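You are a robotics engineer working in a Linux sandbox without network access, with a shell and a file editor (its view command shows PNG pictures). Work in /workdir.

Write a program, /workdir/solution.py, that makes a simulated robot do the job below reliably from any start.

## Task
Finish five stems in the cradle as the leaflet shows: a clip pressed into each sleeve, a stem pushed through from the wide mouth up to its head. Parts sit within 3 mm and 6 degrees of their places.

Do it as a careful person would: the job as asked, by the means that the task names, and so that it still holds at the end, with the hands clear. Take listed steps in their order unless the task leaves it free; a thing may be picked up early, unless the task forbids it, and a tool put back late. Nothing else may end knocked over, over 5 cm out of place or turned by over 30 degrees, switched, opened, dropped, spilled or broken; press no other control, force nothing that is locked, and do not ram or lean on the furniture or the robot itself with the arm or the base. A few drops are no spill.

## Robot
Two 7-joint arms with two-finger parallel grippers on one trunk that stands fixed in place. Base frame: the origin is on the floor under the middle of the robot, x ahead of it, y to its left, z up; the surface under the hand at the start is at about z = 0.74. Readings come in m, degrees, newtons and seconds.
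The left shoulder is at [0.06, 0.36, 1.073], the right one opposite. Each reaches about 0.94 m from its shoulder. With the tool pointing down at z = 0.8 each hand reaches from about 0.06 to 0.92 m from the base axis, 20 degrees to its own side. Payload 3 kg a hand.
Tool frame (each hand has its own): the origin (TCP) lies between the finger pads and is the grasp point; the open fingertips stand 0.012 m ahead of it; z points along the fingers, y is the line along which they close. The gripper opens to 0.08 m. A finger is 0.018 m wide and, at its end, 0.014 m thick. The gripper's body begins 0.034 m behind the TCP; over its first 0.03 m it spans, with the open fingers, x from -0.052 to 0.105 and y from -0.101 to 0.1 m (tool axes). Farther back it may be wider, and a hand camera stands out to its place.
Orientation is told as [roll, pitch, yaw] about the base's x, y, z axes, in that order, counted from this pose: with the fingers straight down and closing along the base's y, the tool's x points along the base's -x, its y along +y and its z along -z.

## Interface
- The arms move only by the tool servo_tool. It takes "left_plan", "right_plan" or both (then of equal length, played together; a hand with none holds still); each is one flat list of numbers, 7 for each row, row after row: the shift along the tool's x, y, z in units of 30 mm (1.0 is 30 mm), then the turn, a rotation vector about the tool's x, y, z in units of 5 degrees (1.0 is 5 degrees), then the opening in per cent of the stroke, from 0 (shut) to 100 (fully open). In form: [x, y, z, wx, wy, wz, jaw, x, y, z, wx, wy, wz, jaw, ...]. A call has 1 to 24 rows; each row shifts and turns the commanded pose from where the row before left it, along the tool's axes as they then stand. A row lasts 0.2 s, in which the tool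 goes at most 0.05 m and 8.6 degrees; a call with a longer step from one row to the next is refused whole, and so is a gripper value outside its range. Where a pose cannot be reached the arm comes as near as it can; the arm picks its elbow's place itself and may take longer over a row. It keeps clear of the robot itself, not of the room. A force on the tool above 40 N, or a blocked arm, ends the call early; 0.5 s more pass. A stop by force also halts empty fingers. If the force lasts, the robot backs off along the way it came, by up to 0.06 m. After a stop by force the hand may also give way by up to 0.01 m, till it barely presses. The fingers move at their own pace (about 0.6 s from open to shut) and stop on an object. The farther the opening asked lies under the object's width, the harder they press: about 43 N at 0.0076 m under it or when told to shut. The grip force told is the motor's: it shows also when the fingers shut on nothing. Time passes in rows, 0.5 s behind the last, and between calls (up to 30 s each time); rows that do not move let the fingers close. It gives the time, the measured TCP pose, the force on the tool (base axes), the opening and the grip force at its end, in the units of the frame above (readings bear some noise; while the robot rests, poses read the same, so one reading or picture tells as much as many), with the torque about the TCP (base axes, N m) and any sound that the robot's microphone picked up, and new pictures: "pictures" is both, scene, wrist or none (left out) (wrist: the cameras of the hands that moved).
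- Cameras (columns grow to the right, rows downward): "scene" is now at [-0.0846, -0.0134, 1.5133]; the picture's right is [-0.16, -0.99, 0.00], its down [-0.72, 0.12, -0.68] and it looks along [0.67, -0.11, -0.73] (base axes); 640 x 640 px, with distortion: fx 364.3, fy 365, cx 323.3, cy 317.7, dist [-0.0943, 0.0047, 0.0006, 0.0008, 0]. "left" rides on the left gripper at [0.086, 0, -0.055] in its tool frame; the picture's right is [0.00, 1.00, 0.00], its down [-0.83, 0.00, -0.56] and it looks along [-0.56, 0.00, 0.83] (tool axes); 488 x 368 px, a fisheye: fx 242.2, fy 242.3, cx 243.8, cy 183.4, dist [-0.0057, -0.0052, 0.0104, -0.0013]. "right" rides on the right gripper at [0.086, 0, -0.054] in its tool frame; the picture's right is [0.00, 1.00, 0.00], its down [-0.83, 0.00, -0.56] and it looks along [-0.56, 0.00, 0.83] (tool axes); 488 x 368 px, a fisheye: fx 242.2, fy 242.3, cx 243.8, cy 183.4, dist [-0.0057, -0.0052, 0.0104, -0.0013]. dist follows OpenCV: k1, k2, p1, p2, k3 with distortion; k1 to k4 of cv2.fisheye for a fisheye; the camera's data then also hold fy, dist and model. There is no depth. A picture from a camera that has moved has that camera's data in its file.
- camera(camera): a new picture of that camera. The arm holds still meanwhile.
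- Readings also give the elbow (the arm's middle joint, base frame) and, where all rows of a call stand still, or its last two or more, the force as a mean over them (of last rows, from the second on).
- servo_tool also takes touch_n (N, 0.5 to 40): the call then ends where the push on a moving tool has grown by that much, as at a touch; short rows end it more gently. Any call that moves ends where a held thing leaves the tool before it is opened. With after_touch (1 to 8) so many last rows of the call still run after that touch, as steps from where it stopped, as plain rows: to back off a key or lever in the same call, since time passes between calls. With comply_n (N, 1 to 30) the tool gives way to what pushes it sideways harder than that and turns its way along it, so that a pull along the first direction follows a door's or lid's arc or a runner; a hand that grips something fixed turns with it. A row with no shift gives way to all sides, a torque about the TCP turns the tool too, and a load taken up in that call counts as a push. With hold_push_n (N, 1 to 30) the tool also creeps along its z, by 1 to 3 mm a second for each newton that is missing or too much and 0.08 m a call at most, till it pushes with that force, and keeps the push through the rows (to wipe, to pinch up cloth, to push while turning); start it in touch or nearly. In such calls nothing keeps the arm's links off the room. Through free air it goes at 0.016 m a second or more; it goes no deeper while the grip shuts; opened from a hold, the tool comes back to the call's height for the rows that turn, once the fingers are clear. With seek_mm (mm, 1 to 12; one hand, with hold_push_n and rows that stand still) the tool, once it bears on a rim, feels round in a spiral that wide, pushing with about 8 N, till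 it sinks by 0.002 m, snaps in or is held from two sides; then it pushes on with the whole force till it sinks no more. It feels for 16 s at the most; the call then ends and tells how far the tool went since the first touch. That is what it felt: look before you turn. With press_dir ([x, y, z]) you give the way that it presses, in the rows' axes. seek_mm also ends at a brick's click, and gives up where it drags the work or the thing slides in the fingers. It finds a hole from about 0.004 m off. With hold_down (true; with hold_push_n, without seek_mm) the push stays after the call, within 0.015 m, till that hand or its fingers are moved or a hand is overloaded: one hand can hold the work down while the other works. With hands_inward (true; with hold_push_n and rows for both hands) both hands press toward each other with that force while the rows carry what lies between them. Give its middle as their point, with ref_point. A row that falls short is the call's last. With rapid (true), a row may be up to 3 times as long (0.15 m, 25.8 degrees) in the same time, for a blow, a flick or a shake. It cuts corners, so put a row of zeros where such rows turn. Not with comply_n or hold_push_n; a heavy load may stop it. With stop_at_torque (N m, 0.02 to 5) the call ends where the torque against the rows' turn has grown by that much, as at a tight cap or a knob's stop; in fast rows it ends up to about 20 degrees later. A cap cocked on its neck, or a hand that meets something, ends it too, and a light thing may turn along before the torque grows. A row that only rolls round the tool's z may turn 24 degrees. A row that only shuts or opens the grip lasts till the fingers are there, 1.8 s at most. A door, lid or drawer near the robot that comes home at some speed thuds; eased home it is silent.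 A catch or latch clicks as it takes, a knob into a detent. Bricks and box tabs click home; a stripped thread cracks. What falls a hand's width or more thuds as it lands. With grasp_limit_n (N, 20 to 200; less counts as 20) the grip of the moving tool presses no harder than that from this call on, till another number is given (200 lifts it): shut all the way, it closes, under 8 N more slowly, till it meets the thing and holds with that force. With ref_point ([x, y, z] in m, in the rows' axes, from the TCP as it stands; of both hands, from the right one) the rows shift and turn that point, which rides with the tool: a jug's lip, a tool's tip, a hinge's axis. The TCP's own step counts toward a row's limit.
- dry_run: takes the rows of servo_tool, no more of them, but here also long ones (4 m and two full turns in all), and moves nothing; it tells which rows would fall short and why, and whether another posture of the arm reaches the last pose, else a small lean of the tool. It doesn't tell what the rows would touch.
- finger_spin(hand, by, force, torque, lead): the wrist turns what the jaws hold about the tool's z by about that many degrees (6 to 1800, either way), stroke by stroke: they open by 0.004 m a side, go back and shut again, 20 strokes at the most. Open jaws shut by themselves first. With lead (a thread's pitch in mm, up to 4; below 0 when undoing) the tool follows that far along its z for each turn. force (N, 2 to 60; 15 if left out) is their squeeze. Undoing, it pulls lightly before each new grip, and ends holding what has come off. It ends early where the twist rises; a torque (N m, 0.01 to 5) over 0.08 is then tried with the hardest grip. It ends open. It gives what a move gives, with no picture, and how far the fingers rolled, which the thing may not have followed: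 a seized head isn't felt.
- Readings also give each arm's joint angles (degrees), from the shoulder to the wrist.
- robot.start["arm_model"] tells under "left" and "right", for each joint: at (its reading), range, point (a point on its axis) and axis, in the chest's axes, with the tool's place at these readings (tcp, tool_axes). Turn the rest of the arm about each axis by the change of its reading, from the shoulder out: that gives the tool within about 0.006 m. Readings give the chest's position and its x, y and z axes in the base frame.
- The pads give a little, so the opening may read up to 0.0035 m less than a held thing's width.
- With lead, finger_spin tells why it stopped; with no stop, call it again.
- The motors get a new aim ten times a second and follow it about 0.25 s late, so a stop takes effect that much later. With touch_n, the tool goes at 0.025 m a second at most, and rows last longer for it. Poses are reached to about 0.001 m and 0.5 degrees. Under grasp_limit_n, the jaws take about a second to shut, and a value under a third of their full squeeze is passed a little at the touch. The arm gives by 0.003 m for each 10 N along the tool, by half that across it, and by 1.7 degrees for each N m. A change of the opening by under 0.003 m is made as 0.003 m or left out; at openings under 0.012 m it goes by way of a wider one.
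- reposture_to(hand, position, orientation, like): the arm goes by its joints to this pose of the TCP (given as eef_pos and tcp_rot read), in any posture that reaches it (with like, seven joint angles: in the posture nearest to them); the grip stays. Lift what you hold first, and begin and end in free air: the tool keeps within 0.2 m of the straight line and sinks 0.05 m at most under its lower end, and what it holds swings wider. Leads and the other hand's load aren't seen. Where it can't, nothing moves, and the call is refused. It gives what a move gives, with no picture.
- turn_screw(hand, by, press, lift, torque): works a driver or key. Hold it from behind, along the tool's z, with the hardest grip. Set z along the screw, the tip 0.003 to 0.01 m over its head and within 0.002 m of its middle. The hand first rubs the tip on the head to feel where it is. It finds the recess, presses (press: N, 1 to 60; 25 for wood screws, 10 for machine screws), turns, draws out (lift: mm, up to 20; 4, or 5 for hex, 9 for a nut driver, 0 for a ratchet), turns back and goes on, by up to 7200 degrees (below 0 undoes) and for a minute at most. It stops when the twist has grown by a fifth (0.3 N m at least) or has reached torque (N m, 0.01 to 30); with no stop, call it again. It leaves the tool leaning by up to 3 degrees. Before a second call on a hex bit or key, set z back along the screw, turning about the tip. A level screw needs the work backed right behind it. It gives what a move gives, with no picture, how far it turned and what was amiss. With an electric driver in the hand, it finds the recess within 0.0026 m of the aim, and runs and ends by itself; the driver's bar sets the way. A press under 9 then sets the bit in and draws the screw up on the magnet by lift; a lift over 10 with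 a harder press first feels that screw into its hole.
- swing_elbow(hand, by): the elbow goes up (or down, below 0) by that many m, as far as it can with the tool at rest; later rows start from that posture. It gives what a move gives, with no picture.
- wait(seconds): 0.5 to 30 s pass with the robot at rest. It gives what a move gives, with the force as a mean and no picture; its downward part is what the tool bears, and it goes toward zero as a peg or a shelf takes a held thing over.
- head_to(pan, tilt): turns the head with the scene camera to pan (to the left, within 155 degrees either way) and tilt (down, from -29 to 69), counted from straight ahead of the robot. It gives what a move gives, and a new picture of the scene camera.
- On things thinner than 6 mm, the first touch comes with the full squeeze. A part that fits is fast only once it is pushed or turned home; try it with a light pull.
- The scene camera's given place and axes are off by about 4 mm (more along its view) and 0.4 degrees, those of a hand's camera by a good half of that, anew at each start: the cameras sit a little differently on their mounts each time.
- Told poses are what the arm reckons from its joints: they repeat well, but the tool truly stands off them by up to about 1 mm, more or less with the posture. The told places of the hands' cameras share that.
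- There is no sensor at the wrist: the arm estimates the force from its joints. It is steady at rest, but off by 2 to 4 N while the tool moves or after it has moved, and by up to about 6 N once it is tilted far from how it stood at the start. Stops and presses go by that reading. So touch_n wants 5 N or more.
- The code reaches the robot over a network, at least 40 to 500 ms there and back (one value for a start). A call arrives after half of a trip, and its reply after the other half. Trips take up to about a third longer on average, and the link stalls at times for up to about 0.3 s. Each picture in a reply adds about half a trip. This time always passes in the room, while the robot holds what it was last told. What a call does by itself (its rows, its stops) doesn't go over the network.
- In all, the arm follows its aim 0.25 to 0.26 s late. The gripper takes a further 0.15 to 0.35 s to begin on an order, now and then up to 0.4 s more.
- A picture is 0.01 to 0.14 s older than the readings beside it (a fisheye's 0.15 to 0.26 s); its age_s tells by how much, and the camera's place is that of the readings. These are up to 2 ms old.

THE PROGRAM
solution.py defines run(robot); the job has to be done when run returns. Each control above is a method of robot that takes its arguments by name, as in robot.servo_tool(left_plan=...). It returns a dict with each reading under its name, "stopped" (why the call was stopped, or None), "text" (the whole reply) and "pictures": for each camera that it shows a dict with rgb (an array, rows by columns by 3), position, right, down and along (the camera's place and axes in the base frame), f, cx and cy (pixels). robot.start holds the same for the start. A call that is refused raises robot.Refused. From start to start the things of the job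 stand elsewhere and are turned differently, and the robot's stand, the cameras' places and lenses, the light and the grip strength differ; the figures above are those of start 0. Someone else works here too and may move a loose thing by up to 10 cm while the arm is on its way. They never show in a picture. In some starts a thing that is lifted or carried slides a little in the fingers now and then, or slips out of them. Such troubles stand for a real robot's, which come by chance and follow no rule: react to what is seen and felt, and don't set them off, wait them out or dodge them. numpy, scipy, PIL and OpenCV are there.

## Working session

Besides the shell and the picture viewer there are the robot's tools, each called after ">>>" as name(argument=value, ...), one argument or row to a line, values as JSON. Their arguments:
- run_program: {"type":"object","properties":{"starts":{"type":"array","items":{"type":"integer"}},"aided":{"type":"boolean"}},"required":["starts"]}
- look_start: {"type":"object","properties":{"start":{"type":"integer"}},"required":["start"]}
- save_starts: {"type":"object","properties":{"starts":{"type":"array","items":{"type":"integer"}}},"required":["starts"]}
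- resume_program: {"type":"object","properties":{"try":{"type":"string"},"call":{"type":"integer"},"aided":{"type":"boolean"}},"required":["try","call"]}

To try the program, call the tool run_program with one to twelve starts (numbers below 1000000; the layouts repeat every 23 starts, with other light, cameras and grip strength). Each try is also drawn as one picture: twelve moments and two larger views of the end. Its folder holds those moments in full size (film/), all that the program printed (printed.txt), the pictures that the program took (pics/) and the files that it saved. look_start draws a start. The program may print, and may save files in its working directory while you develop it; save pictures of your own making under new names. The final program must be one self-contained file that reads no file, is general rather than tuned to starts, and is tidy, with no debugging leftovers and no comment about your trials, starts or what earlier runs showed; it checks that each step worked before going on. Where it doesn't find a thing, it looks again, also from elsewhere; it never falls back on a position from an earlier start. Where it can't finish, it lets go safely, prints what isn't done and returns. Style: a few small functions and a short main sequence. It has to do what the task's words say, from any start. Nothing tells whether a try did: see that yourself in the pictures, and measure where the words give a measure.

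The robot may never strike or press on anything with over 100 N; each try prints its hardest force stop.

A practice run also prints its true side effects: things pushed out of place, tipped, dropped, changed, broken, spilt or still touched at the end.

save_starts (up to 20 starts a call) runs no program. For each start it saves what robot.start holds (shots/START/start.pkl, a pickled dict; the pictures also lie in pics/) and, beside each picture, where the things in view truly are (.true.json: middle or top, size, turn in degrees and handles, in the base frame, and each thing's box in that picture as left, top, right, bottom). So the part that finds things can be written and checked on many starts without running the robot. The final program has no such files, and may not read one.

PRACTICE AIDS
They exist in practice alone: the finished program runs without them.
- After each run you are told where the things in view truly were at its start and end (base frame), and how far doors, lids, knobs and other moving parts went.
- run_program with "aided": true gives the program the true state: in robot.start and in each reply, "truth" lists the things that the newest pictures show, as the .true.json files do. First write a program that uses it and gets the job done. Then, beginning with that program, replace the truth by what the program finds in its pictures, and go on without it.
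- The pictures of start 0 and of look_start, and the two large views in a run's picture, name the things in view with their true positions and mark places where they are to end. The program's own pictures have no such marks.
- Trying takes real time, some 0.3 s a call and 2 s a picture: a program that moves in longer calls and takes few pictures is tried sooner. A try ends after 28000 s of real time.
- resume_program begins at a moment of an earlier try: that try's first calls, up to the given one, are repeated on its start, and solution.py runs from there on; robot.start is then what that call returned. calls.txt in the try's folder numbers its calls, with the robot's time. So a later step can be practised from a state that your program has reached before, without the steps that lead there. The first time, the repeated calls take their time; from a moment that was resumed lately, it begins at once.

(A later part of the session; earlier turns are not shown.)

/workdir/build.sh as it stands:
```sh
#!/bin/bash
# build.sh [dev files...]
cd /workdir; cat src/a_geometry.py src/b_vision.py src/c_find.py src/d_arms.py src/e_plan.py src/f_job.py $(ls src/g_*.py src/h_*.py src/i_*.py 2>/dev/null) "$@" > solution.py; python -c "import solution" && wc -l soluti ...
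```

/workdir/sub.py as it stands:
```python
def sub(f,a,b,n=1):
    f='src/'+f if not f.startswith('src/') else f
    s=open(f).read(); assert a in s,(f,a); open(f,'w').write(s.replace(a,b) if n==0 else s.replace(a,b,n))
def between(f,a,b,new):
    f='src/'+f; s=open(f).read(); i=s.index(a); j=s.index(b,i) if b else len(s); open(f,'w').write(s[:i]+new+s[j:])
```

```bash
cd /workdir && sed -i "s|    f='src/'+f; s=open(f).read(); i=|    f='src/'+f if not f.startswith('src/') else f; s=open(f).read(); i=|" sub.py && sed -i '3,4d' tmp/e1.py && PYTHONPATH=. python tmp/e1.py && ./build.sh src/z_dev.py && grep -n -A32 "^def feed" solution.py; grep -n NUDGES solution.py
```

```text
1630 solution.py
1334:def feed(hand, sleeve, to_hand, side):
1335-    """Feeds the shaft's blunt end through the bore; where it catches, it is drawn back and tried a little to each side."""
1336-    for aside, higher in NUDGES:
1337-        hinge = sleeve.local(hand.p - to_hand)
1338-        if hand.go(hand.aim + (40 - hinge[0]) * heading(sleeve.yaw), step=2.2, touch_n=7):
1339-            return True
1340-        depth = sleeve.local(hand.p - to_hand)[0]
1341-        if depth < MOUTH[0] - 4:
1342-            break
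1343-        back = [hand.aim - 4 * heading(sleeve.yaw), sleeve.at([depth - 4, side * aside, higher]) + to_hand]
1344-        hand.follow([(p, hand.angles) for p in back], rest=1)
1345-    return False
1346-
1347-
1348-def enter(move, sleeve, hinge, end):
1349-    """Lines the held stem up with the sleeve, leads its hinged tip into the mouth and on through the bore; False if it misses."""
1350-    hand, in_tool = move.hand, (hinge - move.hand.p) @ move.hand.axes
1351-    straighten = Rotation.align_vectors([heading(sleeve.yaw)], [hinge - move.carried(HEAD)])[0].as_matrix()
1352-    angles, bent = angles_of(straighten @ attitude(hand.angles), hand.angles[0]), unit(straighten @ (end - hinge)) @ turn('z', sleeve.yaw)
1353-    side = np.sign(bent[1])
1354-    way = sleeve.at(MOUTH - [30 * bent, 18 * bent, 16 * unit(bent + ALONG), (11, -2.5 * side, 0.5), (6, -1.5 * side, 0.7)])
1355-    hand.go(way[0] - straighten @ hand.axes @ in_tool, angles, step=5)
1356-    to_hand = -hand.axes @ in_tool
1357-    hand.settle(way[0] + to_hand, 0.7)
1358-    if not hand.follow([(p + to_hand + hand.aim - hand.p, angles) for p in way[1:]], step=2.5, rest=1, touch_n=7):
1359-        return False
1360-    hand.settle(way[-1] + to_hand, 0.7)
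1361-    return feed(hand, sleeve, to_hand, side)
1362-
1363-
1364-def thread(rig, move, sleeve, start):
1365-    """Gets the held stem's tip through the sleeve, which the other hand holds meanwhile."""
1366-    for _ in range(3):
1164:NUDGES = [(3, -2), (3, 1), (0, -2.5), (0, 1.5), (-1.5, -0.5), (4.5, -1), (1.5, -4), (1.5, 3), (-3, -2.5), (-3, 1.5), (1, -1)]
1336:    for aside, higher in NUDGES:
```

>>> run_program(
  starts=[2,4,10,7],
  aided=true,
)

```text
start 2: the program ran to its end; ended at 293 s after 188 calls; force stops 0; side effects: none; picture: runs/041_start2/film.png
truly, at the start (base frame, m): bare sleeve middle [0.585, 0.289, 0.748], turned -20.0 degrees; bare stem middle [0.701, -0.081, 0.755], turned 19.0 degrees; bare sleeve middle [0.913, 0.423, 0.748], turned 54.0 degrees; bare stem middle [0.711, -0.115, 0.755], turned 17.0 degrees; bare sleeve middle [0.636, 0.45, 0.748], turned -141.0 degrees; bare stem middle [0.721, -0.149, 0.755], turned 16.0 degrees; bare sleeve middle [0.716, 0.28, 0.748], turned 165.0 degrees; bare stem middle [0.731, -0.184, 0.755], turned 15.0 degrees; bare sleeve middle [0.683, 0.376, 0.748], turned -169.0 degrees; bare stem middle [0.741, -0.218, 0.755], turned 13.0 degrees; roller clip middle [0.566, -0.016, 0.742], turned -7.0 degrees; roller clip middle [0.577, 0.017, 0.742], turned 49.0 degrees; tied white cord middle [0.557, -0.172, 0.744]; tied white cord middle [0.565, -0.206, 0.745]; tied white cord middle [0.549, -0.141, 0.744]; tied white cord middle [0.574, -0.24, 0.744]
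truly, at the end (base frame, m): bare sleeve middle [0.86, 0.083, 0.776], turned 90.0 degrees; bare stem middle [0.701, -0.081, 0.755], turned 19.0 degrees; bare sleeve middle [0.913, 0.423, 0.748], turned 54.0 degrees; bare stem middle [0.711, -0.115, 0.755], turned 17.0 degrees; bare sleeve middle [0.725, 0.08, 0.777], turned 90.0 degrees; bare stem middle [0.721, -0.149, 0.755], turned 16.0 degrees; bare sleeve middle [0.815, 0.083, 0.776], turned 90.0 degrees; bare stem middle [0.731, -0.184, 0.755], turned 15.0 degrees; bare sleeve middle [0.769, 0.083, 0.776], turned 90.0 degrees; bare stem middle [0.741, -0.218, 0.755], turned 13.0 degrees; roller clip middle [0.715, 0.011, 0.742], turned 125.0 degrees; roller clip middle [0.627, 0.009, 0.742], turned 96.0 degrees; roller clip middle [0.834, 0.16, 0.75], turned -145.0 degrees; roller clip middle [0.566, -0.016, 0.742], turned -7.0 degrees; roller clip middle [0.577, 0.017, 0.742], turned 49.0 degrees; flat brown box right lid wing middle [0.614, 0.651, 0.741], turned to 0.0 degrees (shut 90.0, open 0.0)
truly, parts that move: white tip turns from 0 (shut) to 90 (open) degrees: -5 at the start, -5 to 4 on the way, 4 at the end; white tip turns from 0 (shut) to 90 (open) degrees: -5 at the start, -5 to -5 on the way, -5 at the end; white tip turns from 0 (shut) to 90 (open) degrees: 8 at the start, 8 to 8 on the way, 8 at the end; white tip turns from 0 (shut) to 90 (open) degrees: 4 at the start, 4 to 4 on the way, 4 at the end; white tip turns from 0 (shut) to 90 (open) degrees: -7 at the start, -7 to -7 on the way, -7 at the end; flat brown box right lid wing turns from 90 (shut) to 0 (open) degrees: 0 at the start, 0 to 0 on the way, 0 at the end; flat brown box lid flap turns from 90 (shut) to 0 (open) degrees: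 0 at the start, 0 to 0 on the way, 0 at the end
[117] ## MISHAP in seat_sleeve
Not finished: no sleeve could be taken. Not in place: 2 sleeve(s), 5 clip(s), 5 stem(s).
[188] ## real 293

start 4: the program ran to its end; ended at 360 s after 239 calls; force stops 0; side effects: none; picture: runs/041_start4/film.png
truly, at the start (base frame, m): bare sleeve middle [0.612, 0.29, 0.748], turned 143.0 degrees; bare stem middle [0.794, -0.162, 0.755], turned -6.0 degrees; bare sleeve middle [0.549, -0.072, 0.748], turned 87.0 degrees; bare stem middle [0.788, -0.197, 0.755], turned -8.0 degrees; bare sleeve middle [0.617, 0.191, 0.748], turned -8.0 degrees; bare stem middle [0.783, -0.233, 0.755], turned -9.0 degrees; bare sleeve middle [0.858, 0.134, 0.748], turned 154.0 degrees; bare stem middle [0.777, -0.268, 0.755], turned -10.0 degrees; bare sleeve middle [0.845, 0.253, 0.748], turned -103.0 degrees; bare stem middle [0.772, -0.304, 0.755], turned -12.0 degrees; roller clip middle [0.592, 0.115, 0.742], turned -10.0 degrees; roller clip middle [0.662, -0.006, 0.75], turned -22.0 degrees; roller clip middle [0.644, -0.145, 0.744], turned 70.0 degrees; tied white cord middle [0.618, -0.219, 0.745]; tied white cord middle [0.624, -0.185, 0.745]; tied white cord middle [0.611, -0.254, 0.744]
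truly, at the end (base frame, m): bare sleeve middle [0.86, -0.067, 0.776], turned 90.0 degrees; bare stem middle [0.794, -0.162, 0.755], turned -6.0 degrees; bare sleeve middle [0.549, -0.072, 0.748], turned 87.0 degrees; bare stem middle [0.788, -0.197, 0.755], turned -8.0 degrees; bare sleeve middle [0.815, -0.067, 0.776], turned 90.0 degrees; bare stem middle [0.783, -0.233, 0.755], turned -9.0 degrees; bare sleeve middle [0.725, -0.066, 0.776], turned 90.0 degrees; bare stem middle [0.777, -0.268, 0.755], turned -10.0 degrees; bare sleeve middle [0.77, -0.066, 0.776], turned 90.0 degrees; bare stem middle [0.772, -0.304, 0.755], turned -12.0 degrees; roller clip middle [0.592, 0.115, 0.742], turned -10.0 degrees; roller clip middle [0.777, 0.23, 0.742], turned 60.0 degrees; roller clip middle [0.719, 0.213, 0.742], turned 83.0 degrees; roller clip middle [0.662, -0.006, 0.75], turned -22.0 degrees; flat brown box right back ear middle [0.604, 0.6, 0.741], turned to 0.0 degrees (shut 90.0, open 0.0); flat brown box right lid wing middle [0.615, 0.501, 0.741], turned to 0.0 degrees (shut 90.0, open 0.0)
truly, parts that move: flat brown box right back ear turns from 90 (shut) to 0 (open) degrees: 0 at the start, 0 to 0 on the way, 0 at the end; flat brown box right lid wing turns from 90 (shut) to 0 (open) degrees: 0 at the start, 0 to 0 on the way, 0 at the end; white tip turns from 0 (shut) to 90 (open) degrees: -7 at the start, -7 to -7 on the way, -7 at the end; white tip turns from 0 (shut) to 90 (open) degrees: 3 at the start, 3 to 3 on the way, 3 at the end; white tip turns from 0 (shut) to 90 (open) degrees: 4 at the start, 4 to 4 on the way, 4 at the end; flat brown box lid flap turns from 90 (shut) to 0 (open) degrees: 0 at the start, 0 to 0 on the way, 0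 at the end; flat brown box left lid wing turns from 90 (shut) to 0 (open) degrees: 0 at the start, 0 to 0 on the way, 0 at the end; white tip turns from 0 (shut) to 90 (open) degrees: 4 at the start, 4 to 4 on the way, 4 at the end
[168] ## MISHAP in seat_sleeve
Not finished: no sleeve could be taken. Not in place: 2 sleeve(s), 5 clip(s), 5 stem(s).
[239] ## real 359

start 10: the program ran to its end; ended at 1566 s after 996 calls; force stops 0; side effects: none; picture: runs/041_start10/film.png
truly, at the start (base frame, m): bare sleeve middle [0.617, 0.18, 0.748], turned -17.0 degrees; bare stem middle [0.785, -0.255, 0.755], turned 5.0 degrees; bare sleeve middle [0.692, 0.188, 0.748], turned -97.0 degrees; bare stem middle [0.787, -0.291, 0.755], turned 3.0 degrees; bare sleeve middle [0.775, 0.286, 0.748], turned 81.0 degrees; bare stem middle [0.788, -0.327, 0.755], turned 2.0 degrees; bare sleeve middle [0.631, 0.285, 0.748], turned -14.0 degrees; bare stem middle [0.789, -0.363, 0.755], turned 1.0 degrees; bare sleeve middle [0.867, 0.193, 0.748], turned 121.0 degrees; bare stem middle [0.791, -0.398, 0.755], turned -1.0 degrees; roller clip middle [0.595, -0.14, 0.742], turned -33.0 degrees; tied white cord middle [0.623, -0.278, 0.745]; tied white cord middle [0.623, -0.31, 0.745]; tied white cord middle [0.623, -0.345, 0.745]; tied white cord middle [0.624, -0.38, 0.744]; tied white cord middle [0.624, -0.412, 0.744]
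truly, at the end (base frame, m): bare sleeve middle [0.725, -0.066, 0.776], turned 90.0 degrees; bare stem middle [0.781, -0.221, 0.752], turned 19.0 degrees; bare sleeve middle [0.68, -0.066, 0.776], turned 90.0 degrees; bare stem middle [0.759, -0.502, 0.744], turned -1.0 degrees; bare sleeve middle [0.86, -0.066, 0.776], turned 90.0 degrees; bare stem middle [0.759, -0.536, 0.744], turned 0.0 degrees; bare sleeve middle [0.77, -0.067, 0.776], turned 90.0 degrees; bare stem middle [0.759, -0.57, 0.744], turned -1.0 degrees; bare sleeve middle [0.815, -0.067, 0.776], turned 90.0 degrees; bare stem middle [0.759, -0.607, 0.744], turned -1.0 degrees; roller clip middle [0.725, -0.064, 0.784], turned 88.0 degrees; roller clip middle [0.815, -0.065, 0.784], turned 91.0 degrees; roller clip middle [0.77, -0.065, 0.784], turned 89.0 degrees; roller clip middle [0.86, -0.064, 0.784], turned 91.0 degrees; tied white cord middle [0.59, -0.535, 0.742]; tied white cord middle [0.59, -0.569, 0.742]
truly, parts that move: flat brown box right back ear turns from 90 (shut) to 0 (open) degrees: 0 at the start, 0 to 0 on the way, 0 at the end; flat brown box right lid wing turns from 90 (shut) to 0 (open) degrees: 0 at the start, 0 to 0 on the way, 0 at the end; white tip turns from 0 (shut) to 90 (open) degrees: 3 at the start, -6.2 to 90.1 on the way, 90 at the end; white tip turns from 0 (shut) to 90 (open) degrees: 3 at the start, 3 to 3 on the way, 3 at the end; white tip turns from 0 (shut) to 90 (open) degrees: 8 at the start, 8 to 8 on the way, 8 at the end; white tip turns from 0 (shut) to 90 (open) degrees: -7 at the start, -7 to -7 on the way, -7 at the end; white tip turns from 0 (shut) to 90 (open) degrees: 4 at the start, 4 to 4 on the way, 4 at the end; flat brown box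 lid flap turns from 90 (shut) to 0 (open) degrees: 0 at the start, 0 to 0 on the way, 0 at the end
[690] ## MISHAP in thread
[699] ## MISHAP in insert_stem
[839] ## MISHAP in thread
[847] ## MISHAP in insert_stem
Not finished: no stem could be taken. Not in place: 5 stem(s).
[996] ## real 1576

start 7: the program ran to its end; ended at 389 s after 241 calls; force stops 0; side effects: none; picture: runs/041_start7/film.png
truly, at the start (base frame, m): bare sleeve middle [0.587, 0.194, 0.748], turned -115.0 degrees; bare stem middle [0.745, -0.116, 0.755], turned -5.0 degrees; bare sleeve middle [0.69, 0.248, 0.748], turned -95.0 degrees; bare stem middle [0.74, -0.151, 0.755], turned -7.0 degrees; bare sleeve middle [0.811, 0.246, 0.748], turned 70.0 degrees; bare stem middle [0.735, -0.187, 0.755], turned -8.0 degrees; bare sleeve middle [0.667, 0.361, 0.748], turned -167.0 degrees; bare stem middle [0.729, -0.222, 0.755], turned -9.0 degrees; bare sleeve middle [0.757, 0.347, 0.748], turned -43.0 degrees; bare stem middle [0.724, -0.257, 0.755], turned -11.0 degrees; roller clip middle [0.675, 0.186, 0.742], turned -69.0 degrees; roller clip middle [0.764, 0.234, 0.742], turned -169.0 degrees; roller clip middle [0.555, 0.07, 0.742], turned 71.0 degrees; roller clip middle [0.646, 0.04, 0.742], turned -132.0 degrees; tied white cord middle [0.563, -0.208, 0.744]; tied white cord middle [0.558, -0.24, 0.744]
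truly, at the end (base frame, m): bare sleeve middle [0.915, -0.028, 0.755], turned 91.0 degrees; bare stem middle [0.745, -0.116, 0.755], turned -5.0 degrees; bare sleeve middle [0.815, -0.017, 0.776], turned 90.0 degrees; bare stem middle [0.74, -0.151, 0.755], turned -7.0 degrees; bare sleeve middle [0.898, -0.02, 0.748], turned 89.0 degrees; bare stem middle [0.735, -0.187, 0.755], turned -8.0 degrees; bare sleeve middle [0.861, -0.017, 0.794], turned 90.0 degrees; bare stem middle [0.729, -0.222, 0.755], turned -9.0 degrees; bare sleeve middle [0.86, -0.013, 0.778], turned 89.0 degrees; bare stem middle [0.724, -0.257, 0.755], turned -11.0 degrees; roller clip middle [0.818, 0.159, 0.742], turned -18.0 degrees; roller clip middle [0.675, 0.186, 0.742], turned -69.0 degrees; roller clip middle [0.764, 0.234, 0.742], turned -169.0 degrees; roller clip middle [0.555, 0.07, 0.742], turned 71.0 degrees; roller clip middle [0.646, 0.04, 0.742], turned -132.0 degrees; flat brown box right lid wing middle [0.615, 0.55, 0.741], turned to 0.0 degrees (shut 90.0, open 0.0)
truly, parts that move: white tip turns from 0 (shut) to 90 (open) degrees: -5 at the start, -5 to 4 on the way, 4 at the end; white tip turns from 0 (shut) to 90 (open) degrees: -5 at the start, -5 to -5 on the way, -5 at the end; white tip turns from 0 (shut) to 90 (open) degrees: 8 at the start, 8 to 8 on the way, 8 at the end; white tip turns from 0 (shut) to 90 (open) degrees: 3 at the start, 3 to 3 on the way, 3 at the end; white tip turns from 0 (shut) to 90 (open) degrees: -7 at the start, -7 to -7 on the way, -7 at the end; white tip turns from 0 (shut) to 90 (open) degrees: 4 at the start, 4 to 4 on the way, 4 at the end; flat brown box right lid wing turns from 90 (shut) to 0 (open) degrees: 0 at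 the start, 0 to 0 on the way, 0 at the end; flat brown box lid flap turns from 90 (shut) to 0 (open) degrees: 0 at the start, 0 to 0 on the way, 0 at the end
[49] ## MISHAP in seat_sleeve
[96] ## MISHAP in seat_sleeve
[123] ## MISHAP in seat_sleeve
[145] ## MISHAP in seat_sleeve
Not finished: no sleeve could be taken. Not in place: 4 sleeve(s), 5 clip(s), 5 stem(s).
[241] ## real 390
```

```bash
cd /workdir; for s in 7 2 4; do echo "=== $s"; grep "##" runs/041_start$s/notes.txt | cut -c1-230; done
```

```text
=== 7
[33] ## inspect sleeve [758.5 345.8 747.9] -43 s0.72 err [ 1.5 -1.2 -0.1] -0 left 9s
[33] ## plan 0.8 left [90. 35.  0.] o80 -> GOAL [860.9 -18.9 775.5] 90 0s
[38] ## take True gap 67.6 7s
[42] ## in_hand sleeve [861.2 -19.1 806.6] 90 s0.72 err [ 0.2 -1.1  0.6] -0 shift [-0.  -0.1  0. ] 0s
[49] ## MISHAP in seat_sleeve
[55] ## check_sleeves [None, None, None, None, None] 5s
[55] ## recover  8s
[58] ## inspect sleeve [812.2 245.9 747.9] 70 s0.64 err [ 1.2 -0.1 -0.1] 0 left 5s
[58] ## plan 1.5 left [-90.   0.  -0.] o80 -> sleeve [610.  101.2 747.9] 90 0s
[63] ## take True gap 67.6 8s
[73] ## inspect sleeve [608.8 100.7 747.9] 90 s0.64 err [-0.2 -0.3 -6.1] -1 left 4s
[73] ## plan 0.1 right [90. 25.  0.] o80 -> GOAL [860.9 -18.9 775.5] 90 0s
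[77] ## inspect sleeve [609.2 100.7 747.9] 91 s0.58 err [ 0.2 -0.3 -6.1] -0 right 8s
[77] ## plan 0.1 right [90. 25.  0.] o80 -> GOAL [860.9 -18.9 775.5] 90 0s
[85] ## take True gap 67.9 10s
[88] ## in_hand sleeve [854.1 -19.5 804.5] 90 s0.38 err [-3.9 -0.5 -6.5] -0 shift [ 0.   4.3 -0. ] 0s
[96] ## MISHAP in seat_sleeve
[102] ## check_sleeves [None, None, None, None, None] 5s
[102] ## recover  9s
[105] ## inspect sleeve [586.9 193.6 747.9] -115 s0.59 err [-0.1 -0.4 -0.1] -0 right 5s
[105] ## plan 0.4 left [90. 35.  0.] o80 -> GOAL [860.9 -18.9 775.5] 90 0s
[109] ## inspect sleeve [586.5 193.2 747.9] -115 s0.67 err [-0.5 -0.8 -0.1] -0 left 9s
[109] ## plan 0.4 left [90. 35.  0.] o80 -> GOAL [860.9 -18.9 775.5] 90 0s
[114] ## take True gap 67.6 9s
[117] ## in_hand sleeve [860.7 -18.1 803.6] 90 s0.46 err [-0.3 -1.1 -0.4] -0 shift [0.  1.1 0. ] 0s
[123] ## MISHAP in seat_sleeve
[129] ## check_sleeves [None, None, None, None, None] 6s
[129] ## recover  10s
[132] ## inspect sleeve [668.7 360.6 747.9] -167 s0.67 err [ 1.7 -0.4 -0.1] -0 left 6s
[132] ## plan 0.4 left [90. 35.  0.] o80 -> GOAL [860.9 -18.9 775.5] 90 0s
[137] ## take True gap 67.6 8s
[140] ## in_hand sleeve [861.5 -18.5 804.5] 90 s0.50 err [-0.5 -1.5 -0.5] -0 shift [-0.  -0.1  0. ] 0s
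[145] ## MISHAP in seat_sleeve
[151] ## check_sleeves [None, None, None, None, None] 5s
[151] ## recover  8s
[154] ## inspect sleeve [690.9 247.4 747.9] -95 s0.64 err [ 0.9 -0.6 -0.1] -0 left 5s
[154] ## plan 0.5 left [90. 25.  0.] o80 -> GOAL [815.9 -18.9 775.5] 90 0s
[161] ## take True gap 67.6 10s
[165] ## in_hand sleeve [818.4 -19.1 805.5] 90 s0.68 err [ 0.4 -1.1  0.5] -0 shift [ 0.  -1.6  0. ] 0s
[176] ## seat_sleeve sleeve [815.4 -17.5 775.5] 90 s0.58 err [ 0.4 -0.5 -0.5] 0 true [815. -17. 776.] 39s
[179] ## inspect sleeve [862.1 -13.  775.5] 90 s0.47 err [ 2.1 -0.  -2.5] 1 left 3s
[179] ## plan inf left [90.  0.  0.] o80 -> sleeve [862.1 -13.  775.5] 90 0s
[182] ## inspect sleeve [862.1 -13.  775.5] 90 s0.49 err [ 2.1 -0.  -2.5] 1 left 4s
[182] ## plan inf left [90.  0.  0.] o80 -> sleeve [862.1 -13.  775.5] 90 0s
[185] ## inspect sleeve [862.1 -13.1 775.5] 90 s0.49 err [ 2.1 -0.1 -2.5] 1 left 4s
[185] ## plan inf left [90.  0.  0.] o80 -> sleeve [862.1 -13.1 775.5] 90 0s
[188] ## inspect sleeve [862.1 -13.  775.5] 90 s0.47 err [ 2.1 -0.  -2.5] 1 left 4s
[188] ## plan inf left [90.  0.  0.] o80 -> sleeve [862.1 -13.  775.5] 90 0s
[191] ## inspect sleeve [862.1 -13.  775.5] 90 s0.47 err [ 2.1 -0.  -2.5] 1 left 4s
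[191] ## plan inf left [90.  0.  0.] o80 -> sleeve [862.1 -13.  775.5] 90 0s
[194] ## inspect sleeve [862.1 -13.1 775.5] 90 s0.48 err [ 2.1 -0.1 -2.5] 1 left 3s
[194] ## plan inf left [90.  0.  0.] o80 -> sleeve [862.1 -13.1 775.5] 90 0s
[197] ## inspect sleeve [862.1 -13.  775.5] 90 s0.47 err [ 2.1 -0.  -2.5] 1 left 4s
[197] ## plan inf left [90.  0.  0.] o80 -> sleeve [862.1 -13.  775.5] 90 0s
[200] ## inspect sleeve [862.1 -13.  775.5] 90 s0.47 err [ 2.1 -0.  -2.5] 1 left 4s
[200] ## plan inf left [90.  0.  0.] o80 -> sleeve [862.1 -13.  775.5] 90 0s
[203] ## inspect sleeve [862.1 -13.1 775.5] 90 s0.48 err [ 2.1 -0.1 -2.5] 1 left 3s
[203] ## plan inf left [90.  0.  0.] o80 -> sleeve [862.1 -13.1 775.5] 90 0s
[206] ## inspect sleeve [862.1 -13.1 775.5] 90 s0.49 err [ 2.1 -0.1 -2.5] 1 left 4s
[206] ## plan inf left [90.  0.  0.] o80 -> sleeve [862.1 -13.1 775.5] 90 0s
[209] ## inspect sleeve [862.1 -13.  775.5] 90 s0.47 err [ 2.1 -0.  -2.5] 1 left 3s
[209] ## plan inf left [90.  0.  0.] o80 -> sleeve [862.1 -13.  775.5] 90 0s
[212] ## inspect sleeve [862.1 -13.1 775.5] 90 s0.48 err [ 2.1 -0.1 -2.5] 1 left 4s
[212] ## plan inf left [90.  0.  0.] o80 -> sleeve [862.1 -13.1 775.5] 90 0s
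[215] ## inspect sleeve [862.1 -13.1 775.5] 90 s0.48 err [ 2.1 -0.1 -2.5] 1 left 4s
[215] ## plan inf left [90.  0.  0.] o80 -> sleeve [862.1 -13.1 775.5] 90 0s
[218] ## inspect sleeve [862.1 -13.1 775.5] 90 s0.48 err [ 2.1 -0.1 -2.5] 1 left 4s
[218] ## plan inf left [90.  0.  0.] o80 -> sleeve [862.1 -13.1 775.5] 90 0s
[221] ## inspect sleeve [862.1 -13.  775.5] 90 s0.46 err [ 2.1 -0.  -2.5] 1 left 4s
[221] ## plan inf left [90.  0.  0.] o80 -> sleeve [862.1 -13.  775.5] 90 0s
[224] ## inspect sleeve [862.1 -13.1 775.5] 90 s0.48 err [ 2.1 -0.1 -2.5] 1 left 3s
[224] ## plan inf left [90.  0.  0.] o80 -> sleeve [862.1 -13.1 775.5] 90 0s
[227] ## inspect sleeve [862.1 -13.  775.5] 90 s0.48 err [ 2.1 -0.  -2.5] 1 left 3s
[227] ## plan inf left [90.  0.  0.] o80 -> sleeve [862.1 -13.  775.5] 90 0s
[230] ## inspect sleeve [862.1 -13.  775.5] 90 s0.47 err [ 2.1 -0.  -2.5] 1 left 3s
[230] ## plan inf left [90.  0.  0.] o80 -> sleeve [862.1 -13.  775.5] 90 0s
[233] ## inspect sleeve [862.1 -12.9 775.5] 90 s0.47 err [ 2.1  0.1 -2.5] 1 left 3s
[233] ## plan inf left [90.  0.  0.] o80 -> sleeve [862.1 -12.9 775.5] 90 0s
[236] ## inspect sleeve [862.1 -13.1 775.5] 90 s0.49 err [ 2.1 -0.1 -2.5] 1 left 4s
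[236] ## plan inf left [90.  0.  0.] o80 -> sleeve [862.1 -13.1 775.5] 90 0s
[241] ## END bare sleeve [915 -28 755] y91 t61 | [898 -20 748] y89 t0 | [861 -17 794] y90 t3 | [860 -13 778] y89 t3 | [815 -17 776] y90 t0
[241] ## END roller clip [818 159 742] y-18 t0 | [764 234 742] y-169 t0 | [675 186 742] y-69 t0 | [646  40 742] y-132 t0 | [555  70 742] y71 t0
[241] ## END bare stem [ 745 -116  755] y-5 t0 | [ 740 -151  755] y-7 t0 | [ 735 -187  755] y-8 t0 | [ 729 -222  755] y-9 t0 | [ 724 -257  755] y-11 t0
[241] ## real 390
=== 2
[32] ## inspect sleeve [585.7 288.1 747.9] -20 s0.77 err [ 0.7 -0.9 -0.1] -0 left 9s
[32] ## plan 0.1 left [90. 25.  0.] o80 -> GOAL [860.1  81.8 775.5] 90 0s
[38] ## take True gap 67.9 11s
[42] ## in_hand sleeve [857.1  79.9 804. ] 90 s0.73 err [-0.9 -1.1 -1. ] 0 shift [ 0.   1.3 -0. ] 0s
[54] ## seat_sleeve sleeve [858.7  82.  775.5] 91 s0.60 err [-1.3 -1.  -0.5] 1 true [860.  83. 776.] 50s
[57] ## inspect sleeve [715.2 279.5 747.9] 165 s0.71 err [-0.8 -0.5 -0.1] -0 left 4s
[57] ## plan 0.1 left [90. 25.  0.] o80 -> GOAL [815.1  81.8 775.5] 90 0s
[64] ## take True gap 67.9 8s
[67] ## in_hand sleeve [814.2  79.6 804.1] 90 s0.62 err [-0.8 -1.4 -0.9] 0 shift [ 0.  -0.9  0. ] 0s
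[74] ## seat_sleeve sleeve [813.5  81.9 775.5] 91 s0.58 err [-1.5 -1.1 -0.5] 1 true [815.  83. 776.] 26s
[77] ## inspect sleeve [682.5 375.5 747.9] -169 s0.71 err [-0.5 -0.5 -0.1] 0 left 5s
[77] ## plan 0.1 left [90. 25.  0.] o80 -> GOAL [770.1  81.8 775.5] 90 0s
[84] ## take True gap 67.9 9s
[87] ## in_hand sleeve [769.7  80.3 804.1] 90 s0.66 err [-0.3 -0.7 -0.9] 0 shift [ 0.  -0.9  0. ] 0s
[94] ## seat_sleeve sleeve [768.8  81.8 775.5] 90 s0.63 err [-0.2 -1.2 -0.5] 0 true [769.  83. 776.] 30s
[97] ## inspect sleeve [635.3 449.6 747.9] -141 s0.71 err [-0.7 -0.4 -0.1] -0 left 4s
[97] ## plan 0.1 left [90. 25.  0.] o80 -> GOAL [725.1  81.7 775.5] 90 0s
[103] ## take True gap 67.6 8s
[106] ## in_hand sleeve [725.   80.2 803.8] 90 s0.66 err [-1.  -0.8 -0.2] 0 shift [ 0.  -0.9  0. ] 0s
[117] ## MISHAP in seat_sleeve
[123] ## check_sleeves [[0.1, 1.4], [0.1, 1.6], [0.1, 1.3], None, None] 5s
[123] ## recover  11s
[126] ## inspect sleeve [724.2  79.6 775.5] 90 s0.70 err [-0.8 -0.4 -1.5] 0 left 4s
[126] ## plan inf left [90.  0.  0.] o80 -> sleeve [724.2  79.6 775.5] 90 0s
[129] ## inspect sleeve [724.1  79.5 775.5] 90 s0.68 err [-0.9 -0.5 -1.5] -0 left 4s
[129] ## plan inf left [90.  0.  0.] o80 -> sleeve [724.1  79.5 775.5] 90 0s
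[132] ## inspect sleeve [724.   79.5 775.5] 90 s0.68 err [-1.  -0.5 -1.5] -0 left 4s
[132] ## plan inf left [90.  0.  0.] o80 -> sleeve [724.   79.5 775.5] 90 0s
[135] ## inspect sleeve [724.   79.5 775.5] 90 s0.68 err [-1.  -0.5 -1.5] -0 left 4s
[135] ## plan inf left [90.  0.  0.] o80 -> sleeve [724.   79.5 775.5] 90 0s
[138] ## inspect sleeve [724.   79.5 775.5] 90 s0.67 err [-1.  -0.5 -1.5] -0 left 4s
[138] ## plan inf left [90.  0.  0.] o80 -> sleeve [724.   79.5 775.5] 90 0s
[141] ## inspect sleeve [724.   79.5 775.5] 90 s0.68 err [-1.  -0.5 -1.5] -0 left 3s
[141] ## plan inf left [90.  0.  0.] o80 -> sleeve [724.   79.5 775.5] 90 0s
[144] ## inspect sleeve [724.   79.5 775.5] 90 s0.68 err [-1.  -0.5 -1.5] -0 left 4s
[144] ## plan inf left [90.  0.  0.] o80 -> sleeve [724.   79.5 775.5] 90 0s
[147] ## inspect sleeve [724.   79.5 775.5] 90 s0.67 err [-1.  -0.5 -1.5] -0 left 4s
[147] ## plan inf left [90.  0.  0.] o80 -> sleeve [724.   79.5 775.5] 90 0s
[150] ## inspect sleeve [724.   79.5 775.5] 90 s0.68 err [-1.  -0.5 -1.5] -0 left 4s
[150] ## plan inf left [90.  0.  0.] o80 -> sleeve [724.   79.5 775.5] 90 0s
[153] ## inspect sleeve [724.   79.5 775.5] 90 s0.67 err [-1.  -0.5 -1.5] -0 left 3s
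[153] ## plan inf left [90.  0.  0.] o80 -> sleeve [724.   79.5 775.5] 90 0s
[156] ## inspect sleeve [724.   79.5 775.5] 90 s0.67 err [-1.  -0.5 -1.5] -0 left 4s
[156] ## plan inf left [90.  0.  0.] o80 -> sleeve [724.   79.5 775.5] 90 0s
[159] ## inspect sleeve [724.   79.5 775.5] 90 s0.67 err [-1.  -0.5 -1.5] -0 left 4s
[159] ## plan inf left [90.  0.  0.] o80 -> sleeve [724.   79.5 775.5] 90 0s
[162] ## inspect sleeve [724.   79.5 775.5] 90 s0.68 err [-1.  -0.5 -1.5] -0 left 3s
[162] ## plan inf left [90.  0.  0.] o80 -> sleeve [724.   79.5 775.5] 90 0s
[165] ## inspect sleeve [724.   79.5 775.5] 90 s0.67 err [-1.  -0.5 -1.5] 0 left 3s
[165] ## plan inf left [90.  0.  0.] o80 -> sleeve [724.   79.5 775.5] 90 0s
[168] ## inspect sleeve [724.   79.5 775.5] 90 s0.68 err [-1.  -0.5 -1.5] -0 left 4s
[168] ## plan inf left [90.  0.  0.] o80 -> sleeve [724.   79.5 775.5] 90 0s
[171] ## inspect sleeve [724.   79.5 775.5] 90 s0.67 err [-1.  -0.5 -1.5] -0 left 3s
[171] ## plan inf left [90.  0.  0.] o80 -> sleeve [724.   79.5 775.5] 90 0s
[174] ## inspect sleeve [724.   79.5 775.5] 90 s0.68 err [-1.  -0.5 -1.5] -0 left 4s
[174] ## plan inf left [90.  0.  0.] o80 -> sleeve [724.   79.5 775.5] 90 0s
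[177] ## inspect sleeve [724.   79.5 775.5] 90 s0.68 err [-1.  -0.5 -1.5] -0 left 3s
[177] ## plan inf left [90.  0.  0.] o80 -> sleeve [724.   79.5 775.5] 90 0s
[180] ## inspect sleeve [724.   79.5 775.5] 90 s0.68 err [-1.  -0.5 -1.5] -0 left 4s
[180] ## plan inf left [90.  0.  0.] o80 -> sleeve [724.   79.5 775.5] 90 0s
[183] ## inspect sleeve [724.   79.5 775.5] 90 s0.67 err [-1.  -0.5 -1.5] -0 left 4s
[183] ## plan inf left [90.  0.  0.] o80 -> sleeve [724.   79.5 775.5] 90 0s
[188] ## END bare sleeve [913 423 748] y54 t0 | [860  83 776] y90 t0 | [815  83 776] y90 t0 | [769  83 776] y90 t0 | [725  80 777] y90 t2
[188] ## END roller clip [834 160 750] y-145 t0 | [715  11 742] y125 t0 | [627   9 742] y96 t0 | [577  17 742] y49 t0 | [566 -16 742] y-7 t0
[188] ## END bare stem [ 741 -218  755] y13 t0 | [ 731 -184  755] y15 t0 | [ 721 -149  755] y16 t0 | [ 711 -115  755] y17 t0 | [701 -81 755] y19 t0
[188] ## real 293
=== 4
[32] ## inspect sleeve [846.3 252.8 747.9] -103 s0.65 err [ 1.3 -0.2 -0.1] -0 left 8s
[32] ## plan 1.5 left [90.  0.  0.] o80 -> sleeve [710.  133.3 747.9] 150 0s
[37] ## take True gap 67.8 9s
[45] ## inspect sleeve [710.4 135.2 747.9] 150 s0.73 err [-0.6  1.2 -0.1] 0 left 3s
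[45] ## plan 0.1 left [90. 25.  0.] o80 -> GOAL [771.6 -66.7 775.5] 90 0s
[50] ## take True gap 67.8 7s
[53] ## in_hand sleeve [770.9 -64.9 804.6] 90 s0.65 err [-0.1  1.1 -0.4] 0 shift [-0.   1.2  0. ] 0s
[64] ## seat_sleeve sleeve [770.7 -64.3 775.5] 90 s0.57 err [ 0.7  1.7 -0.5] 0 true [770. -66. 776.] 59s
[67] ## inspect sleeve [612.7 292.  747.9] 143 s0.66 err [ 0.7  2.  -0.1] -0 left 4s
[67] ## plan 0.1 right [90. 25.  0.] o80 -> GOAL [861.6 -66.6 775.5] 90 0s
[72] ## inspect sleeve [612.1 289.9 747.9] 143 s0.53 err [ 0.1 -0.1 -0.1] 0 right 8s
[72] ## plan 0.1 right [90. 25.  0.] o80 -> GOAL [861.6 -66.6 775.5] 90 0s
[79] ## take True gap 67.8 7s
[82] ## in_hand sleeve [860.2 -67.7 806.1] 90 s0.70 err [ 0.2 -0.7 -0.9] 0 shift [-0.  -0.1  0. ] 0s
[92] ## seat_sleeve sleeve [859.8 -67.  775.5] 91 s0.55 err [-0.2 -0.  -0.5] 1 true [860. -67. 776.] 37s
[95] ## inspect sleeve [617.4 191.4 747.9] -8 s0.57 err [ 0.4  0.4 -0.1] 0 right 5s
[95] ## plan 0.4 left [90. 35.  0.] o80 -> GOAL [816.6 -66.7 775.5] 90 0s
[99] ## inspect sleeve [617.4 193.4 747.9] -8 s0.69 err [ 0.4  2.4 -0.1] 0 left 8s
[99] ## plan 0.4 left [90. 35.  0.] o80 -> GOAL [816.6 -66.7 775.5] 90 0s
[106] ## take True gap 67.5 10s
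[110] ## in_hand sleeve [819.1 -65.3 803.6] 90 s0.63 err [ 0.1  0.7 -0.4] 0 shift [-0.  -2.7  0. ] 0s
[122] ## seat_sleeve sleeve [815.6 -65.  775.5] 90 s0.68 err [ 0.6  2.  -0.5] 0 true [815. -67. 776.] 48s
[125] ## inspect sleeve [858.7 135.4 747.9] 154 s0.66 err [ 0.7  1.4 -0.1] 0 left 5s
[125] ## plan 3.4 left [15. 15.  0.] o38 -> sleeve [650.  153.3 747.9] 60 0s
[132] ## take True gap 18.3 10s
[143] ## inspect sleeve [653.9 145.4 747.9] 60 s0.70 err [ 0.9 -0.6 -0.1] 0 left 4s
[143] ## plan 0.1 right [90. 25.  0.] o80 -> GOAL [726.6 -66.8 775.5] 90 0s
[147] ## inspect sleeve [653.  146.  747.9] 61 s0.54 err [ 0.  -0.  -0.1] 1 right 9s
[147] ## plan 0.1 right [90. 25.  0.] o80 -> GOAL [726.6 -66.8 775.5] 90 0s
[157] ## take True gap 67.8 11s
[160] ## in_hand sleeve [724.6 -68.3 805.9] 90 s0.66 err [-0.4 -0.3 -0.1] 1 shift [0.  0.4 0. ] 0s
[168] ## MISHAP in seat_sleeve
[174] ## check_sleeves [[-0.4, 1.8], [1.7, 1.0], [2.4, 0.9], None, None] 4s
[174] ## recover  9s
[177] ## inspect sleeve [724.9 -66.  775.5] 90 s0.51 err [-0.1  0.  -0.5] -0 right 3s
[177] ## plan inf left [90.  0.  0.] o80 -> sleeve [724.9 -66.  775.5] 90 0s
[180] ## inspect sleeve [724.9 -65.9 775.5] 90 s0.52 err [-0.1  0.1 -0.5] -0 right 3s
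[180] ## plan inf left [90.  0.  0.] o80 -> sleeve [724.9 -65.9 775.5] 90 0s
[183] ## inspect sleeve [724.9 -65.9 775.5] 90 s0.51 err [-0.1  0.1 -0.5] 0 right 3s
[183] ## plan inf left [90.  0.  0.] o80 -> sleeve [724.9 -65.9 775.5] 90 0s
[186] ## inspect sleeve [724.9 -65.9 775.5] 90 s0.51 err [-0.1  0.1 -0.5] -0 right 3s
[186] ## plan inf left [90.  0.  0.] o80 -> sleeve [724.9 -65.9 775.5] 90 0s
[189] ## inspect sleeve [724.9 -65.9 775.5] 90 s0.52 err [-0.1  0.1 -0.5] -0 right 3s
[189] ## plan inf left [90.  0.  0.] o80 -> sleeve [724.9 -65.9 775.5] 90 0s
[192] ## inspect sleeve [724.9 -66.  775.5] 90 s0.51 err [-0.1  0.  -0.5] -0 right 3s
[192] ## plan inf left [90.  0.  0.] o80 -> sleeve [724.9 -66.  775.5] 90 0s
[195] ## inspect sleeve [724.9 -66.  775.5] 90 s0.52 err [-0.1  0.  -0.5] -0 right 3s
[195] ## plan inf left [90.  0.  0.] o80 -> sleeve [724.9 -66.  775.5] 90 0s
[198] ## inspect sleeve [724.9 -66.  775.5] 90 s0.51 err [-0.1  0.  -0.5] -0 right 4s
[198] ## plan inf left [90.  0.  0.] o80 -> sleeve [724.9 -66.  775.5] 90 0s
[201] ## inspect sleeve [724.9 -65.9 775.5] 90 s0.52 err [-0.1  0.1 -0.5] -0 right 4s
[201] ## plan inf left [90.  0.  0.] o80 -> sleeve [724.9 -65.9 775.5] 90 0s
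[204] ## inspect sleeve [724.9 -66.  775.5] 90 s0.51 err [-0.1  0.  -0.5] -0 right 4s
[204] ## plan inf left [90.  0.  0.] o80 -> sleeve [724.9 -66.  775.5] 90 0s
[207] ## inspect sleeve [724.9 -65.9 775.5] 90 s0.52 err [-0.1  0.1 -0.5] 0 right 4s
[207] ## plan inf left [90.  0.  0.] o80 -> sleeve [724.9 -65.9 775.5] 90 0s
[210] ## inspect sleeve [724.9 -65.9 775.5] 90 s0.52 err [-0.1  0.1 -0.5] -0 right 4s
[210] ## plan inf left [90.  0.  0.] o80 -> sleeve [724.9 -65.9 775.5] 90 0s
[213] ## inspect sleeve [724.9 -66.  775.5] 90 s0.50 err [-0.1  0.  -0.5] -0 right 4s
[213] ## plan inf left [90.  0.  0.] o80 -> sleeve [724.9 -66.  775.5] 90 0s
[216] ## inspect sleeve [724.9 -66.  775.5] 90 s0.53 err [-0.1  0.  -0.5] -0 right 4s
[216] ## plan inf left [90.  0.  0.] o80 -> sleeve [724.9 -66.  775.5] 90 0s
[219] ## inspect sleeve [724.9 -65.9 775.5] 90 s0.52 err [-0.1  0.1 -0.5] -0 right 3s
[219] ## plan inf left [90.  0.  0.] o80 -> sleeve [724.9 -65.9 775.5] 90 0s
[222] ## inspect sleeve [724.9 -66.  775.5] 90 s0.52 err [-0.1  0.  -0.5] -0 right 3s
[222] ## plan inf left [90.  0.  0.] o80 -> sleeve [724.9 -66.  775.5] 90 0s
[225] ## inspect sleeve [724.9 -66.  775.5] 90 s0.51 err [-0.1  0.  -0.5] -0 right 3s
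[225] ## plan inf left [90.  0.  0.] o80 -> sleeve [724.9 -66.  775.5] 90 0s
[228] ## inspect sleeve [724.9 -66.  775.5] 90 s0.51 err [-0.1  0.  -0.5] 0 right 3s
[228] ## plan inf left [90.  0.  0.] o80 -> sleeve [724.9 -66.  775.5] 90 0s
[231] ## inspect sleeve [724.9 -66.  775.5] 90 s0.52 err [-0.1  0.  -0.5] 0 right 3s
[231] ## plan inf left [90.  0.  0.] o80 -> sleeve [724.9 -66.  775.5] 90 0s
[234] ## inspect sleeve [724.9 -66.  775.5] 90 s0.52 err [-0.1  0.  -0.5] -0 right 4s
[234] ## plan inf left [90.  0.  0.] o80 -> sleeve [724.9 -66.  775.5] 90 0s
[239] ## END bare sleeve [860 -67 776] y90 t0 | [815 -67 776] y90 t0 | [770 -66 776] y90 t0 | [725 -66 776] y90 t0 | [549 -72 748] y87 t0
[239] ## END roller clip [777 230 742] y60 t0 | [719 213 742] y83 t0 | [662  -6 750] y-22 t0 | [ 644 -145  744] y70 t14 | [592 115 742] y-10 t0
[239] ## END bare stem [ 794 -162  755] y-6 t0 | [ 788 -197  755] y-8 t0 | [ 783 -233  755] y-9 t0 | [ 777 -268  755] y-10 t0 | [ 772 -304  755] y-12 t0
[239] ## real 359
```

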